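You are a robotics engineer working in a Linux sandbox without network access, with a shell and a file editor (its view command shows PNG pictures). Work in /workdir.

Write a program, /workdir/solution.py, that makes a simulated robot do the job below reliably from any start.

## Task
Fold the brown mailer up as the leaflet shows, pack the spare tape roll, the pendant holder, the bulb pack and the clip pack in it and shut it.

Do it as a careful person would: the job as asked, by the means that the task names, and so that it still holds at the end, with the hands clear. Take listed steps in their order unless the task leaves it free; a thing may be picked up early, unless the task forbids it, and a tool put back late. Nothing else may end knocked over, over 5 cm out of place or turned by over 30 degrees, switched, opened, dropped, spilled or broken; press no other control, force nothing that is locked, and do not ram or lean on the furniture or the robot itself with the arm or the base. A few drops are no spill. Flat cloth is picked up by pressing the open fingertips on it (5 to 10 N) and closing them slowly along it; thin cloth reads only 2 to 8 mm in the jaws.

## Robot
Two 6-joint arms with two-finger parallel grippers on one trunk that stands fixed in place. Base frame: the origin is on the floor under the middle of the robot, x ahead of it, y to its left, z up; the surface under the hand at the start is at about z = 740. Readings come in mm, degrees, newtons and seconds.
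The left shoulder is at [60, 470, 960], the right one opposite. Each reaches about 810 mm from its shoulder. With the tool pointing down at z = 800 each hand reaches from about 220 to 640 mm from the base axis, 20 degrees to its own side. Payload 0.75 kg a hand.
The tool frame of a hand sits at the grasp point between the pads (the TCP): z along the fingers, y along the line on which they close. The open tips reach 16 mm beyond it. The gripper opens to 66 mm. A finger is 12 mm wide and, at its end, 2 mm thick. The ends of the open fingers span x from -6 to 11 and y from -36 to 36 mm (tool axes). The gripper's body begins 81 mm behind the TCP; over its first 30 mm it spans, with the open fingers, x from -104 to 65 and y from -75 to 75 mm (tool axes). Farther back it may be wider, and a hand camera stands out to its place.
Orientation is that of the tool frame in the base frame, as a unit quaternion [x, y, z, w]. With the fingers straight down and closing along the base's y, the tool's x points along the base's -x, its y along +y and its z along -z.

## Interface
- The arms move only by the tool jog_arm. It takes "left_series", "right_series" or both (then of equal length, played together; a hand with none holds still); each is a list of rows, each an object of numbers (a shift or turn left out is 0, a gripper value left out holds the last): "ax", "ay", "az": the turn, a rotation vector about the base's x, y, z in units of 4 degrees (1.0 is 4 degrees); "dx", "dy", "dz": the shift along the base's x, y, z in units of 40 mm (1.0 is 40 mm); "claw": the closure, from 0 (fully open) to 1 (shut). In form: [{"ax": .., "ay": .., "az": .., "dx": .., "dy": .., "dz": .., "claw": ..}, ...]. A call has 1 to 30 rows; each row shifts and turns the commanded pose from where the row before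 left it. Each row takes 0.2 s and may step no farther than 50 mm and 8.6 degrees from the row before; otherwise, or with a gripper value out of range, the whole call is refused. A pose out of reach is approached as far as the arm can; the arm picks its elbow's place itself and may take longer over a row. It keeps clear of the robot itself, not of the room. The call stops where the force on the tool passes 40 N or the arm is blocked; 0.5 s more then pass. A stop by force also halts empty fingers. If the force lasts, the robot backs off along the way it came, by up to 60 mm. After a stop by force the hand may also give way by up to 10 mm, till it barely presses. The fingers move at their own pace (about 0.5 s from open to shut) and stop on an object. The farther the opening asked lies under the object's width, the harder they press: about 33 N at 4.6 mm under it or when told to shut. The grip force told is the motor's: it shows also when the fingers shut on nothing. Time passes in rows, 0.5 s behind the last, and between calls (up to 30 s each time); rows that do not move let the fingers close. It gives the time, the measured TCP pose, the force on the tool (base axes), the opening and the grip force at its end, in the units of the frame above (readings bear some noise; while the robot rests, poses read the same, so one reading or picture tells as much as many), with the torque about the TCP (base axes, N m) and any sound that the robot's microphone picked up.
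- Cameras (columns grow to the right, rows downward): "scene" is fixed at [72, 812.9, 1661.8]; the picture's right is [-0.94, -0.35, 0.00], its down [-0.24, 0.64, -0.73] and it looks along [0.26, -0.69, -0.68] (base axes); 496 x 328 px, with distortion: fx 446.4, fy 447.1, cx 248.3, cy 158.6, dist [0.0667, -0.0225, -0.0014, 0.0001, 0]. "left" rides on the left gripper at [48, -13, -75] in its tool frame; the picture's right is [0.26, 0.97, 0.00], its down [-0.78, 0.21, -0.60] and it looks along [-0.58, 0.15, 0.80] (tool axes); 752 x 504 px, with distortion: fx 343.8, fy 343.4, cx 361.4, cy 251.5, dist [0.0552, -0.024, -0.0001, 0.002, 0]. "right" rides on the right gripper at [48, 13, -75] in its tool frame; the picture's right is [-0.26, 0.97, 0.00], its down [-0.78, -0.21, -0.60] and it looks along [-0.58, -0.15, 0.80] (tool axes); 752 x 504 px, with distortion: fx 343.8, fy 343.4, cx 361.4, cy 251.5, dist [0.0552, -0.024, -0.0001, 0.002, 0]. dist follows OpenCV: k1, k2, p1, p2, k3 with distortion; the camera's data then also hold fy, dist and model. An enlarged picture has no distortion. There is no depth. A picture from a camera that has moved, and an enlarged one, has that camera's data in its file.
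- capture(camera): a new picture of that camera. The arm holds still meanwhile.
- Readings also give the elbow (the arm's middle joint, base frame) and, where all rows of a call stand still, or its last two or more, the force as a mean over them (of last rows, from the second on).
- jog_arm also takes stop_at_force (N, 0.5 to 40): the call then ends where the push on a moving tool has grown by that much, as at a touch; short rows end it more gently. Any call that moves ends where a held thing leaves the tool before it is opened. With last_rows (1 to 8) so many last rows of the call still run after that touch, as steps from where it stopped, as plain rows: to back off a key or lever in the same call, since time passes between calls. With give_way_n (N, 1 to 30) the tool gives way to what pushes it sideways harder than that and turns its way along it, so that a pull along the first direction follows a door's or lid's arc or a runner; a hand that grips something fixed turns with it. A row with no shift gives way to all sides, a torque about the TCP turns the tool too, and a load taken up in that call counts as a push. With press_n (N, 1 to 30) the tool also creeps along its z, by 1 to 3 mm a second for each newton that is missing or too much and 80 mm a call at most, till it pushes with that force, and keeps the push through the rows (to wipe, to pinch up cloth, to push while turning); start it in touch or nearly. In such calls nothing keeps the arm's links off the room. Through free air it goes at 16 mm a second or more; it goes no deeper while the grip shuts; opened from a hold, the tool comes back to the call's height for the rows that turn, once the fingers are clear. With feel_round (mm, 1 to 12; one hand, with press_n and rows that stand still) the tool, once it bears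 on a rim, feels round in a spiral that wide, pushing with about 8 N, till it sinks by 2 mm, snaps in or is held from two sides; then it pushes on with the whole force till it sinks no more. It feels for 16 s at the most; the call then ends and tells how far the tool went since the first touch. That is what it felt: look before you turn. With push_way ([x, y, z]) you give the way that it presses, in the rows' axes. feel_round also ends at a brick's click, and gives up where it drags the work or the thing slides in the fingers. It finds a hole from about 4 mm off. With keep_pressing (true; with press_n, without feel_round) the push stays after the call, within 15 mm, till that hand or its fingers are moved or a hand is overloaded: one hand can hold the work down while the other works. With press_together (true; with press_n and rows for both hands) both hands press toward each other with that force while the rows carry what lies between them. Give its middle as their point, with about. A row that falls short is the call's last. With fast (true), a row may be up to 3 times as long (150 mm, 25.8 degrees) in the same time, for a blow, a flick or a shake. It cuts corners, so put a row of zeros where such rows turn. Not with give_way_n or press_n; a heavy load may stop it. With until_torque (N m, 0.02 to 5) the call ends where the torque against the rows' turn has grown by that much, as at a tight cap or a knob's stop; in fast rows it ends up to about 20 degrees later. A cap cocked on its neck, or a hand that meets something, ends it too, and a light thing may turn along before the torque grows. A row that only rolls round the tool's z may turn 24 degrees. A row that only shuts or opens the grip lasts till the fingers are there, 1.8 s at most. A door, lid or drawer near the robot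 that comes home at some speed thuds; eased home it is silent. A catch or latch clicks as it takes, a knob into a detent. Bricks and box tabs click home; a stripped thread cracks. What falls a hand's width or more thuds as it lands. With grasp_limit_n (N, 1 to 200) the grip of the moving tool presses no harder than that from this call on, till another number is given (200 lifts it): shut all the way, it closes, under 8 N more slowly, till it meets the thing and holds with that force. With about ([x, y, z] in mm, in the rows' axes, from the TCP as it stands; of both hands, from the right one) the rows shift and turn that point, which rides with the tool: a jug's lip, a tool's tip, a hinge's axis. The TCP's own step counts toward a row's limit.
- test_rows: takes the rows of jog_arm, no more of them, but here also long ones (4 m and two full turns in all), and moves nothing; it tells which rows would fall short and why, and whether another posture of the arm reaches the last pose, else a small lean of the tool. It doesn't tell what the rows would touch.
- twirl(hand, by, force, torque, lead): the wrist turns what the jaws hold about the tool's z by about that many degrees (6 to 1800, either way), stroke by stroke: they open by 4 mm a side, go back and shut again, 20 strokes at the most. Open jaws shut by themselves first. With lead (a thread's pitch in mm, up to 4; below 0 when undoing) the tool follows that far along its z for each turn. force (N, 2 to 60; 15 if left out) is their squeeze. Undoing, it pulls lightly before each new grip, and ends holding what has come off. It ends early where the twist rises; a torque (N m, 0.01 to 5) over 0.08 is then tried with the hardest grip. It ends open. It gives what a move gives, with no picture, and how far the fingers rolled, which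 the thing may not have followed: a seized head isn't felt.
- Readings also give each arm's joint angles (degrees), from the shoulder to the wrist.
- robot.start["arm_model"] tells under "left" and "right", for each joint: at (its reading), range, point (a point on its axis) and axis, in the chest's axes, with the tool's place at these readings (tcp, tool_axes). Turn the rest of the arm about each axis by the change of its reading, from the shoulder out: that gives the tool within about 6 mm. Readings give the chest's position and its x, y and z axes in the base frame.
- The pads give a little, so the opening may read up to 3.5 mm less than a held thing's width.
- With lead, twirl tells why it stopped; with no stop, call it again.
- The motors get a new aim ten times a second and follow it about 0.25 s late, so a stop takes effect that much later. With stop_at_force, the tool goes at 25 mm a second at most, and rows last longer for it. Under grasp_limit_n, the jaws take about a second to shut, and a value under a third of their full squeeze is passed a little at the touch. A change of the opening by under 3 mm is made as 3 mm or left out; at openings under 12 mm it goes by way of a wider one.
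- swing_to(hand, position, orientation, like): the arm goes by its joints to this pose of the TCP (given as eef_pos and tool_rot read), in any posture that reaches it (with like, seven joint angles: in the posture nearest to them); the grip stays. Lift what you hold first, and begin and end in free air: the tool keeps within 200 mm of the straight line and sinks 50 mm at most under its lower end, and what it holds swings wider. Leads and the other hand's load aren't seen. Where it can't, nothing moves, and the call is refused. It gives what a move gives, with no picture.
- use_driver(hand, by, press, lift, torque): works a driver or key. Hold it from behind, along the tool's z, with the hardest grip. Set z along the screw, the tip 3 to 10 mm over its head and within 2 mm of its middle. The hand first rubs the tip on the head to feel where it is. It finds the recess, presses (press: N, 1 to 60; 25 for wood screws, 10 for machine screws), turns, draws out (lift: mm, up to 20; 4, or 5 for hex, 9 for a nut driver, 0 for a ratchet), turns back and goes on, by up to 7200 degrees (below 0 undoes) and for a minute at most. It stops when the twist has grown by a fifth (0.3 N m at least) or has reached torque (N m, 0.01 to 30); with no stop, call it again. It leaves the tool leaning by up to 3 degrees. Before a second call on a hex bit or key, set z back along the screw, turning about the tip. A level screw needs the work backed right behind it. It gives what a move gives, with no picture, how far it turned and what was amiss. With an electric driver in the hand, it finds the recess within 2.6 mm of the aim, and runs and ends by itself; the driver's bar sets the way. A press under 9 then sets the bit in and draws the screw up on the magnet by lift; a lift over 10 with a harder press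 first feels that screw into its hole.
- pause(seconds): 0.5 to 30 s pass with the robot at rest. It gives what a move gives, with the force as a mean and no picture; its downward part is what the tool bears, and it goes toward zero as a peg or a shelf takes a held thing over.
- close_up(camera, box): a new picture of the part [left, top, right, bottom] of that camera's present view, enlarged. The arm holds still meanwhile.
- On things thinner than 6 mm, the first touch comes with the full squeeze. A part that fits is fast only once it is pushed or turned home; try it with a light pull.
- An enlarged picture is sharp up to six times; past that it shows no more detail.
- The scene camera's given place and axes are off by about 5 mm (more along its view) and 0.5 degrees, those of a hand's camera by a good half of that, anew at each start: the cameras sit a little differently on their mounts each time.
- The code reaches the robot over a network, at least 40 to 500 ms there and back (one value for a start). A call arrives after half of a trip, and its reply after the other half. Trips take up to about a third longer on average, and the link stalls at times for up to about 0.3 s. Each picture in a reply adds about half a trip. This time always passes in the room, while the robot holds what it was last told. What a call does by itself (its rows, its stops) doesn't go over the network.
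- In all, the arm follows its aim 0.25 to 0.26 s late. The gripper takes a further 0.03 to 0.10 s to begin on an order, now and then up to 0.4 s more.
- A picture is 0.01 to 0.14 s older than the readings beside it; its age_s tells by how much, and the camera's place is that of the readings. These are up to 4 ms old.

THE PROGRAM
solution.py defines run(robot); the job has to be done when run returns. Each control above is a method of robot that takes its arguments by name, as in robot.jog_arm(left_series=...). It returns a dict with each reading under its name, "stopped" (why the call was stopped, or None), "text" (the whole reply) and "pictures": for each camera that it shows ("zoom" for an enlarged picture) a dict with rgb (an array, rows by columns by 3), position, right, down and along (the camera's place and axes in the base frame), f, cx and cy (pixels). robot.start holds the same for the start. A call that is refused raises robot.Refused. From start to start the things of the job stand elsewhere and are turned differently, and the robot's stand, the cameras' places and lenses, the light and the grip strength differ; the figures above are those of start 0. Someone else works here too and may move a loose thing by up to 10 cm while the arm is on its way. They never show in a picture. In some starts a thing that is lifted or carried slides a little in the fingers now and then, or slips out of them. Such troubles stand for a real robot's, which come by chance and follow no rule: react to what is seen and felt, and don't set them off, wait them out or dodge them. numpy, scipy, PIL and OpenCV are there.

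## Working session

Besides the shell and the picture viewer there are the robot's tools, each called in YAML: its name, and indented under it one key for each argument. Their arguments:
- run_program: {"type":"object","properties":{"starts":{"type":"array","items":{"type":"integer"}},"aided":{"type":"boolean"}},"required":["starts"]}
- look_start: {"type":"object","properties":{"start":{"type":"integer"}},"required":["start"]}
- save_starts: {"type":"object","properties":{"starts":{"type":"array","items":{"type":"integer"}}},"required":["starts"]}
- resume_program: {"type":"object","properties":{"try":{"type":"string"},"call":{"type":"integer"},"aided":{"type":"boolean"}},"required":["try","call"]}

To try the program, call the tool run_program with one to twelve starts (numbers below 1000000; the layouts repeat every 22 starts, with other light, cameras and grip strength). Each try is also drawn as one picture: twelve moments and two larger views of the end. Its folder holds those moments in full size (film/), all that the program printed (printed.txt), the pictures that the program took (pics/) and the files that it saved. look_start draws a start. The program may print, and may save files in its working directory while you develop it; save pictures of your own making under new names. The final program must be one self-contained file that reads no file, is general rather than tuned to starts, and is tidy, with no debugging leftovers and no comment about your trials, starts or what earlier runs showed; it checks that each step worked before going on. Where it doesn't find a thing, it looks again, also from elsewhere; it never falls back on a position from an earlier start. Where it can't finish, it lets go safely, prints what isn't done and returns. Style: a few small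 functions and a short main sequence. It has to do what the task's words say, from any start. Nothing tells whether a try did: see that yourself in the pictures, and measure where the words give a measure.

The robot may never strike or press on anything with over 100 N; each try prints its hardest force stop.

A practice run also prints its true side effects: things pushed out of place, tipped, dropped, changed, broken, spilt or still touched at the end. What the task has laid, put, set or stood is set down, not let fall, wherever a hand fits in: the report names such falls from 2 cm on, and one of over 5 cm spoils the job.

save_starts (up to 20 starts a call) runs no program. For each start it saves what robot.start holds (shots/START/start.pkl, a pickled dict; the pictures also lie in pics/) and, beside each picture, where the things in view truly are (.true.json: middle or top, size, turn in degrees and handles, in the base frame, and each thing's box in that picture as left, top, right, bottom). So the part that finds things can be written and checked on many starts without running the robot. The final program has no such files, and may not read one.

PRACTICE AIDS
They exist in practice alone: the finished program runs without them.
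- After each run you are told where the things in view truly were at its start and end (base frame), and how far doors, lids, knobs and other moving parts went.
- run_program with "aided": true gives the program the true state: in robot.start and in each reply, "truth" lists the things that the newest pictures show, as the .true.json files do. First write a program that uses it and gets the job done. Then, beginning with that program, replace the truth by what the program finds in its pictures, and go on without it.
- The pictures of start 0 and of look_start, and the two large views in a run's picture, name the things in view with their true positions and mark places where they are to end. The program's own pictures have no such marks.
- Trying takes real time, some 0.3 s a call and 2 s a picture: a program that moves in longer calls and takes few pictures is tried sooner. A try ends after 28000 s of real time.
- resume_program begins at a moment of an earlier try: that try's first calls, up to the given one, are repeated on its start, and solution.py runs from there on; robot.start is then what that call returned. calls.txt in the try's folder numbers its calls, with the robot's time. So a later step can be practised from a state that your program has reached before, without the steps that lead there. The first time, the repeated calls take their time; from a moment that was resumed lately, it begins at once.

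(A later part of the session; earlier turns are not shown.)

```bash
cd /workdir && ls -la dev && wc -l dev/*.py
```

```text
total 156
drwxr-xr-x 2 agent agent 4096 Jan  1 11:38 .
drwxr-xr-x 8 agent agent 4096 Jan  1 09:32 ..
-rw-r--r-- 1 agent agent 9249 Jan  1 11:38 arm.py
-rw-r--r-- 1 agent agent 4632 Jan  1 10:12 base.py
-rw-r--r-- 1 agent agent 5707 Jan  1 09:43 cal.py
-rw-r--r-- 1 agent agent 5142 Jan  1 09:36 calib.py
-rw-r--r-- 1 agent agent  564 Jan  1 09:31 cam.py
-rw-r--r-- 1 agent agent 4267 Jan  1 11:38 devtools.py
-rw-r--r-- 1 agent agent 2142 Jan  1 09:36 errfit.py
-rw-r--r-- 1 agent agent 1651 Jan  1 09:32 exp1.py
-rw-r--r-- 1 agent agent  575 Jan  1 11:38 exp10.py
-rw-r--r-- 1 agent agent  888 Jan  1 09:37 exp2.py
-rw-r--r-- 1 agent agent 1021 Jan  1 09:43 exp3.py
-rw-r--r-- 1 agent agent 1126 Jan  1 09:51 exp4.py
-rw-r--r-- 1 agent agent 1151 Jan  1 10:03 exp5.py
-rw-r--r-- 1 agent agent 1933 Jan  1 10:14 exp6.py
-rw-r--r-- 1 agent agent 1897 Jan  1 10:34 exp7.py
-rw-r--r-- 1 agent agent  437 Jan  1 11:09 exp8.py
-rw-r--r-- 1 agent agent 2487 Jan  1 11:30 exp9.py
-rw-r--r-- 1 agent agent 2750 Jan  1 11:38 fake.py
-rw-r--r-- 1 agent agent 1223 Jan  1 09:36 fric.py
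-rw-r--r-- 1 agent agent  684 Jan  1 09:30 geo0.py
-rw-r--r-- 1 agent agent  452 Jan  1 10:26 m.py
-rw-r--r-- 1 agent agent  208 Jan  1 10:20 mk.sh
-rw-r--r-- 1 agent agent 1688 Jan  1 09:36 model.py
-rw-r--r-- 1 agent agent  628 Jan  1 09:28 mont.py
-rw-r--r-- 1 agent agent  197 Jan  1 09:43 off.py
-rw-r--r-- 1 agent agent 8281 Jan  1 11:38 steps.py
-rw-r--r-- 1 agent agent 1518 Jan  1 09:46 stiff.py
-rw-r--r-- 1 agent agent 2203 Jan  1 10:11 stiff2.py
-rw-r--r-- 1 agent agent 1167 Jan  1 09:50 tipfit.py
  193 dev/arm.py
  111 dev/base.py
  114 dev/cal.py
   84 dev/calib.py
   13 dev/cam.py
   70 dev/devtools.py
   34 dev/errfit.py
   31 dev/exp1.py
   10 dev/exp10.py
   14 dev/exp2.py
   18 dev/exp3.py
   20 dev/exp4.py
   24 dev/exp5.py
   34 dev/exp6.py
   33 dev/exp7.py
    8 dev/exp8.py
   41 dev/exp9.py
   48 dev/fake.py
   26 dev/fric.py
   14 dev/geo0.py
    7 dev/m.py
   25 dev/model.py
   12 dev/mont.py
    5 dev/off.py
  191 dev/steps.py
   28 dev/stiff.py
   39 dev/stiff2.py
   21 dev/tipfit.py
 1268 total
```

```bash
cd /workdir && cat dev/base.py dev/arm.py dev/model.py
```

```text
import numpy as np, cv2, json, pickle
from scipy.spatial.transform import Rotation as Rot
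from scipy.optimize import least_squares
from scipy.ndimage import map_coordinates, gaussian_filter

X, Y, Z = np.eye(3)
TABLE = 740.0
TIP = np.array([2.9, 0, 16])                  # the middle of the fingertips in the tool frame
JOINTS = [0, 1, 3, 4, 5, 6]                   # the six joints that move, among the seven read
FRICTION = np.array([.18, 1.05, .5, .22, .3, .3])   # dead band of each joint, degrees
STIFFNESS = np.array([43, 265, 227, 10.4, 37, 10.4])  # of each joint, N m a radian


def unit(v):
    v = np.asarray(v, float)
    return v / np.linalg.norm(v)


def rotv(v):
    return Rot.from_rotvec(v).as_matrix()


def logr(R):
    return Rot.from_matrix(R).as_rotvec()


def rot(axis, deg):
    return rotv(unit(axis) * np.radians(deg))


def frame(z, x):
    z = unit(z)
    x = unit(np.asarray(x, float) - np.dot(x, z) * z)
    return np.column_stack([x, np.cross(z, x), z])


def aim(az, tilt, roll=0):
    """Tool pointing down, leaning by tilt towards azimuth az; at roll 0 its camera is underneath."""
    return rot(Z, az) @ rot(Y, -tilt) @ np.diag([-1., 1, -1]) @ rot(Z, roll)


class Chain:
    """Kinematics of one arm; err holds joint offsets, a base shift and two link stretches."""

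    def __init__(self, model, chest, err=np.zeros(11)):
        self.at = np.array(model['at'])[JOINTS] - err[:6]
        self.range = np.array(model['range'])[JOINTS]
        pts = np.vstack([np.array(model['point'])[JOINTS], model['tcp']]) + chest + err[6:9]
        pts[2:] += err[9] * unit(pts[2] - pts[1])
        pts[4:] += err[10] * unit(pts[4] - pts[2])
        self.points, self.tcp = pts[:6], pts[6]
        self.axes = np.array([unit(model['axis'][i]) for i in JOINTS])
        u, _, v = np.linalg.svd(np.array(model['tool_axes']).T)
        self.R = u @ v

    def fk(self, q):
        R, t, pts, axes = np.eye(3), np.zeros(3), [], []
        for p, a, Ri in zip(self.points, self.axes, rotv(self.axes * np.radians(q - self.at)[:, None])):
            pts.append(R @ p + t)
            axes.append(R @ a)
            t = t + R @ (p - Ri @ p)
            R = R @ Ri
        return R @ self.tcp + t, R @ self.R, np.array(pts), np.array(axes)

    def jac(self, q):
        p, R, pts, axes = self.fk(q)
        return p, R, np.vstack([np.cross(axes, p - pts).T, axes.T])

    def ik(self, p, R, q, steps=40):
        W = np.r_[1, 1, 1, 200, 200, 200]
        for _ in range(steps):
            p0, R0, J = self.jac(q)
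            e = np.r_[p - p0, logr(R @ R0.T)] * W
            if np.linalg.norm(e) < 0.03:
                break
            J = J * W[:, None]
            d = np.linalg.solve(J.T @ J + 25 * np.eye(6), J.T @ e)
            d *= min(1, 0.35 / np.abs(d).max())
            q = np.clip(q + np.degrees(d), self.range[:, 0] + 2, self.range[:, 1] - 2)
        return q, np.linalg.norm(e)

    def posture(self, p, R, flip=False):
        """Joint values for a pose, worked out afresh: elbow up, wrist bent down (or, with flip, over)."""
        pts, q = self.points, self.at.copy()
        wrist = p - R[:, 2] * np.linalg.norm(self.tcp - pts[4]) - pts[1]
        old = pts[4] - pts[1]
        q[0] += np.degrees(np.arctan2(wrist[1], wrist[0]) - np.arctan2(old[1], old[0])) * self.axes[0][2]
        a, b = np.linalg.norm(pts[2] - pts[1]), np.linalg.norm(pts[4] - pts[2])
        angles = []
        for w in (wrist, old):
            c = np.clip(np.linalg.norm(w), 60, a + b - 1)
            angles.append((np.arctan2(w[2], np.hypot(*w[:2])) + np.arccos((a * a + c * c - b * b) / (2 * a * c)),
                           np.arccos((a * a + b * b - c * c) / (2 * a * b))))
        q[1:3] -= np.degrees(np.subtract(*angles))
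        q[3:] = 0
        _, R0, _, axes = self.fk(q)
        B = frame(axes[3], np.cross(axes[4], axes[3]))
        w = Rot.from_matrix(B.T @ R @ R0.T @ B).as_euler('ZYZ', degrees=True)
        if flip:
            w = np.array([w[0] + 180, -w[1], w[2] + 180])
        q[3:] = (w * [1, 1, np.sign(axes[3] @ axes[5])] + 180) % 360 - 180
        return q

    def sag(self, q):
        """How far the weight of the arm pulls each joint off its command, degrees."""
        p, R, pts, axes = self.fk(q)
        masses = [(0.8, (pts[1] + pts[2]) / 2), (0.55, (pts[2] + pts[3]) / 2), (0.4, (pts[3] + pts[4]) / 2),
                  (0.1, pts[4]), (0.7, p - R[:, 2] * 115)]
        moment = [sum(m * 9.81e-3 * (c - pts[j]) for m, c in masses[max(j - 1, 0):]) for j in range(6)]
        load = np.sum(np.cross(moment, -Z) * axes, 1)
        return np.array([0, .18, .12, .6, .4, 0]) * load


class Failed(Exception):
    """A step that could not be done."""


class Arm:
    """One arm, moved in true (calibrated) coordinates; poses are those of the fingertips' middle."""

    def __init__(self, name, start):
        self.name, self.side = name, 1 if name == 'left' else -1
        self.model, self.chest = start['arm_model'][name], np.array(start['chest position'])
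        self.nominal = self.true = Chain(self.model, self.chest)
        self.mount = np.zeros(6)
        self.width = 66.0
        self.bias, self.push, self.pusher = np.zeros(6), np.zeros(3), np.zeros(3)
        self.read(start)
        self.cmd, self.goal, self.lean = np.r_[self.q, 66], self.q.copy(), np.zeros(6)

    def read(self, reply):
        get = lambda key: np.array(reply[f'{self.name}_{key}'], float)
        self.read_p, self.read_R = get('eef_pos'), Rot.from_quat(get('tool_rot')).as_matrix()
        q = get('joint angles')[JOINTS]
        p, R, J = self.nominal.jac(q)
        J = J[:3] * np.radians(1)
        self.q = q + np.linalg.solve(J.T @ J + 9 * np.eye(6), J.T @ (self.read_p - p))
        self.opening, self.force = float(get('opening')), get('force')

    def pose(self, q=None):
        p, R = self.true.fk(self.q if q is None else q)[:2]
        return p + R @ TIP, R

    def solve(self, p, R, q=None):
        q, miss = self.true.ik(p - R @ TIP, R, self.goal if q is None else q)
        if miss > 1.5:
            raise Failed(f'the {self.name} hand cannot reach {np.round(p)} {np.round(q)}')
        return q

    def line(self, poses, speed, turn):
        """Joints, force and opening for rows of 0.2 s along straight lines through poses (p, R[, force[, opening]])."""
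        (p0, R0), rest, q = self.pose(self.goal), np.r_[self.push, self.width], self.goal
        out = [np.r_[q, rest]]
        for p, R, *more in poses:
            w, new = logr(R @ R0.T), np.r_[(*more, rest[len(np.r_[(*more, [])]):])]
            n = max(1, int(np.ceil(max(np.linalg.norm(p - p0) / speed, np.degrees(np.linalg.norm(w)) / turn) * 5)))
            for t in np.arange(1, n + 1) / n:
                q = self.solve(p0 + (p - p0) * t, rotv(w * t) @ R0, q)
                out.append(np.r_[q, rest + (new - rest) * t])
            p0, R0, rest = p, R, new
        return np.array(out)

    def commands(self, path, relax):
        """Commands that lead each joint by its friction, sag and load, and at last rest in the dead band."""
        out = []
        for point in path:
            q, self.push, self.width = point[:6], point[6:9], point[9]
            step, self.goal = q - self.goal, q
            self.lean = np.where(np.abs(step) > 0.02, np.sign(step), self.lean)
            out.append(np.r_[q + FRICTION * self.lean - self.true.sag(q) + self.strain(q), self.width])
        if relax:
            out += [out[-1], out[-1] - np.r_[FRICTION * self.lean, 0]]
            self.lean = np.zeros(6)
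        return out

    def strain(self, q):
        """How far the commands must lead for the fingertips to exert the force self.push."""
        p, R, J = self.true.jac(q)
        return np.degrees(J.T @ np.r_[self.push, np.cross(R @ (TIP + self.pusher), self.push)] / 1000 / STIFFNESS)

    def row(self, cmd):
        (p0, R0), (p1, R1) = self.nominal.fk(self.cmd[:6])[:2], self.nominal.fk(cmd[:6])[:2]
        values = np.r_[(p1 - p0) / 40, np.degrees(logr(R1 @ R0.T)) / 4, np.clip(1 - cmd[6] / 66, 0, 1)]
        self.cmd = cmd
        return dict(zip(('dx', 'dy', 'dz', 'ax', 'ay', 'az', 'claw'), map(float, values)))

    def step_size(self, a, b):
        (p0, R0), (p1, R1) = self.nominal.fk(a[:6])[:2], self.nominal.fk(b[:6])[:2]
        return max(np.linalg.norm(p1 - p0) / 48, np.degrees(np.linalg.norm(logr(R1 @ R0.T))) / 8.3)


class Rig:
    """Both arms and the cameras."""

    def __init__(self, robot):
        self.robot = robot
        self.left, self.right = Arm('left', robot.start), Arm('right', robot.start)
        self.arms = (self.left, self.right)
        self.scene = np.zeros(6)

    def call(self, tool, **args):
        reply = getattr(self.robot, tool)(**args)
        if 'left_eef_pos' in reply:
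            for arm in self.arms:
                arm.read(reply)
        return reply

    def swing(self, arm, p, R, flip=False):
        """A joint move through free air."""
        q = arm.solve(p, R, arm.nominal.posture(p - R @ TIP, R, flip))
        cmd = q + FRICTION * np.sign(q - arm.q) - arm.true.sag(q)
        pc, Rc = arm.nominal.fk(cmd)[:2]
        try:
            reply = self.call('swing_to', hand=arm.name, position=pc.tolist(), like=np.insert(cmd, 2, 0).tolist(),
                              orientation=Rot.from_matrix(Rc).as_quat().tolist())
        except self.robot.Refused as why:
            raise Failed(f'no way for the {arm.name} arm to {np.round(p)}: {why}')
        arm.cmd, arm.goal, arm.lean, arm.bias = np.r_[cmd, arm.width], q, np.zeros(6), np.zeros(6)
        if reply['stopped']:
            raise Failed(f'the {arm.name} arm was stopped: {reply["stopped"]}')

    def play(self, cmds, **options):
        """Sends joint commands, one list an arm, as rows; tells why the rows stopped, if they did."""
        n = max(len(c) for c in cmds.values())
        rows = {arm: [] for arm in cmds}
        for k in range(n):
            aims = {arm: c[min(k, len(c) - 1)] for arm, c in cmds.items()}
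            parts = int(max(arm.step_size(arm.cmd, c) for arm, c in aims.items()) * 1.05) + 1
            for arm, c in aims.items():
                rows[arm] += [arm.row(q) for q in np.linspace(arm.cmd, c, parts + 1)[1:]]
        for k in range(0, len(rows[arm]), 30):
            reply = self.call('jog_arm', **{a.name + '_series': r[k:k + 30] for a, r in rows.items()}, **options)
            if reply['stopped']:
                for a in cmds:
                    a.goal, a.cmd = a.q.copy(), np.r_[a.q - a.true.sag(a.q), a.width]
                return reply['stopped']

    def move(self, paths, speed=120, turn=35, relax=True, **options):
        """Moves the fingertips along lists of poses, {arm: [(p, R), ...]}, the arms keeping in step."""
        lines = {arm: arm.line(poses, speed, turn) for arm, poses in paths.items()}
        n = max(len(q) for q in lines.values())
        for arm, q in lines.items():
            at = np.linspace(0, len(q) - 1, n)[1:]
            lines[arm] = np.column_stack([np.interp(at, np.arange(len(q)), c) for c in q.T])
        return self.play({arm: arm.commands(q, relax) for arm, q in lines.items()}, **options)

    def settle(self, *arms, tol=1.0, tries=4):
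        """Works off what friction has left of a move through free air."""
        for _ in range(tries):
            cmds = {}
            for arm in arms:
                (p, R), (pg, Rg) = arm.pose(), arm.pose(arm.goal)
                if np.linalg.norm(p - pg) > tol or np.linalg.norm(logr(R @ Rg.T)) > 0.02:
                    miss = arm.goal - arm.q
                    arm.bias = np.clip(arm.bias - 0.7 * miss, -0.6, 0.6)
                    rest = arm.goal - arm.true.sag(arm.goal)
                    push = arm.goal - arm.true.sag(arm.goal) + FRICTION * np.sign(miss) * (np.abs(miss) > 0.04)
                    push -= arm.bias * (np.abs(miss) > 0.04)
                    cmds[arm] = [np.r_[c, arm.width] for c in (push, push, rest)]
            if not cmds:
                break
            self.play(cmds)
        for arm in arms:
            arm.bias = np.zeros(6)

    def grip(self, arms, opening, limit=200):
        for arm in arms:
            arm.width = opening
        self.play({arm: [np.r_[arm.cmd[:6], opening]] for arm in arms}, grasp_limit_n=limit)

    def picture(self, camera, box=None):
        """A picture with its camera put where it truly is."""
        reply = self.call('capture', camera=camera) if box is None else self.call('close_up', camera=camera, box=box)
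        pic = dict(reply['pictures'][camera if box is None else 'zoom'])
        return self.place(pic, camera)

    def place(self, pic, camera):
        axes = np.column_stack([pic['right'], pic['down'], pic['along']])
        if camera == 'scene':
            pic['p'], pic['R'] = pic['position'] + self.scene[:3], rotv(self.scene[3:] / 300) @ axes
        else:
            arm = getattr(self, camera)
            pic['q'], pic['on_tool'] = arm.q.copy(), (arm.read_R.T @ (pic['position'] - arm.read_p), arm.read_R.T @ axes)
            pic['p'], pic['R'] = hand_camera(arm.true, arm.mount, pic)
        pic['camera'] = camera
        return pic


def hand_camera(chain, mount, pic):
    p, R = chain.fk(pic['q'])[:2]
    return p + R @ (pic['on_tool'][0] + mount[:3]), R @ rotv(mount[3:] / 300) @ pic['on_tool'][1]


def project(pic, P, pose=None):
    p, R = pose or (pic['p'], pic['R'])
    c = (np.asarray(P, float) - p) @ R
    z = np.maximum(c[..., 2], 1e-3)
    x, y = np.clip(c[..., 0] / z, -1.6, 1.6), np.clip(c[..., 1] / z, -1.6, 1.6)
    k = pic.get('dist')
    if k is not None:
        r2 = x * x + y * y
        g = 1 + k[0] * r2 + k[1] * r2 * r2
        x, y = x * g + 2 * k[2] * x * y + k[3] * (r2 + 2 * x * x), y * g + k[2] * (r2 + 2 * y * y) + 2 * k[3] * x * y
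    return np.stack([pic['f'] * x + pic['cx'], pic.get('fy', pic['f']) * y + pic['cy']], -1)
TABLE=740.0
def mirror(pts): return [(u,-v) for u,v in pts[::-1]]
def both(pts): return pts+mirror(pts)
def blank_panels():
    """name -> (parent, hinge point, outward direction, outline) in the flat blank's frame"""
    notch=[(-114.5+10.5*np.sin(a),10.5*np.cos(a)) for a in np.linspace(0,np.pi/2,4)[:-1]]
    corner=[(254+22*np.sin(a),56+22*np.cos(a)) for a in np.linspace(0,np.pi/2,5)]
    P={'base':(None,(0,0),(1,0),both([(-56.5,93.4),(56.5,93.4)])),
       'front':('base',(-56.5,0),(-1,0),both(notch[::-1]+[(-114.5,91),(-56.5,91)])+[(-104,0)]),
       'back':('base',(56.5,0),(1,0),both([(56.5,91),(114.5,91)])),
       'lid':('back',(114.5,0),(1,0),both([(114.5,83.3),(225.5,83.3)])),
       'tuck':('lid',(224.2,0),(1,0),both([(224.2,78)]+corner))}
    ear=[(59.7,90),(59.7,138.5),(63.5,142.3),(97.3,142.3),(111,117.5),(112.7,90)]
    wing=[(117.5,82.1),(119,90),(122.5,98),(128,105.5),(135,113),(148,123),(163,132),(201.5,132),(218.5,82.1)]
    for s,n in ((1,'L'),(-1,'R')):
        side=(lambda p:p) if s>0 else mirror
        P['outer'+n]=('base',(0,93.4*s),(0,s),side([(-56.5,93.4),(-58,101),(-58,152.7),(58,152.7),(58,101),(56.5,93.4)]))
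        P['top'+n]=('outer'+n,(0,151.4*s),(0,s),side([(-54,151.4),(-54,158.4),(54,158.4),(54,151.4)]))
        tab=[(17.5,215.4),(19.5,218.4),(37.5,218.4),(39.5,215.4)]
        P['inner'+n]=('top'+n,(0,158.4*s),(0,s),side([(-54,158.4),(-51,215.4)]+[(-u,v) for u,v in tab[::-1]]+tab+[(51,215.4),(54,158.4)]))
        P['bear'+n]=('back',(0,90*s),(0,s),side(ear))
        P['fear'+n]=('front',(0,90*s),(0,s),side([(-u,v) for u,v in ear[::-1]]))
        P['wing'+n]=('lid',(0,82.1*s),(0,s),side(wing))
    return P
PANELS=blank_panels()
```

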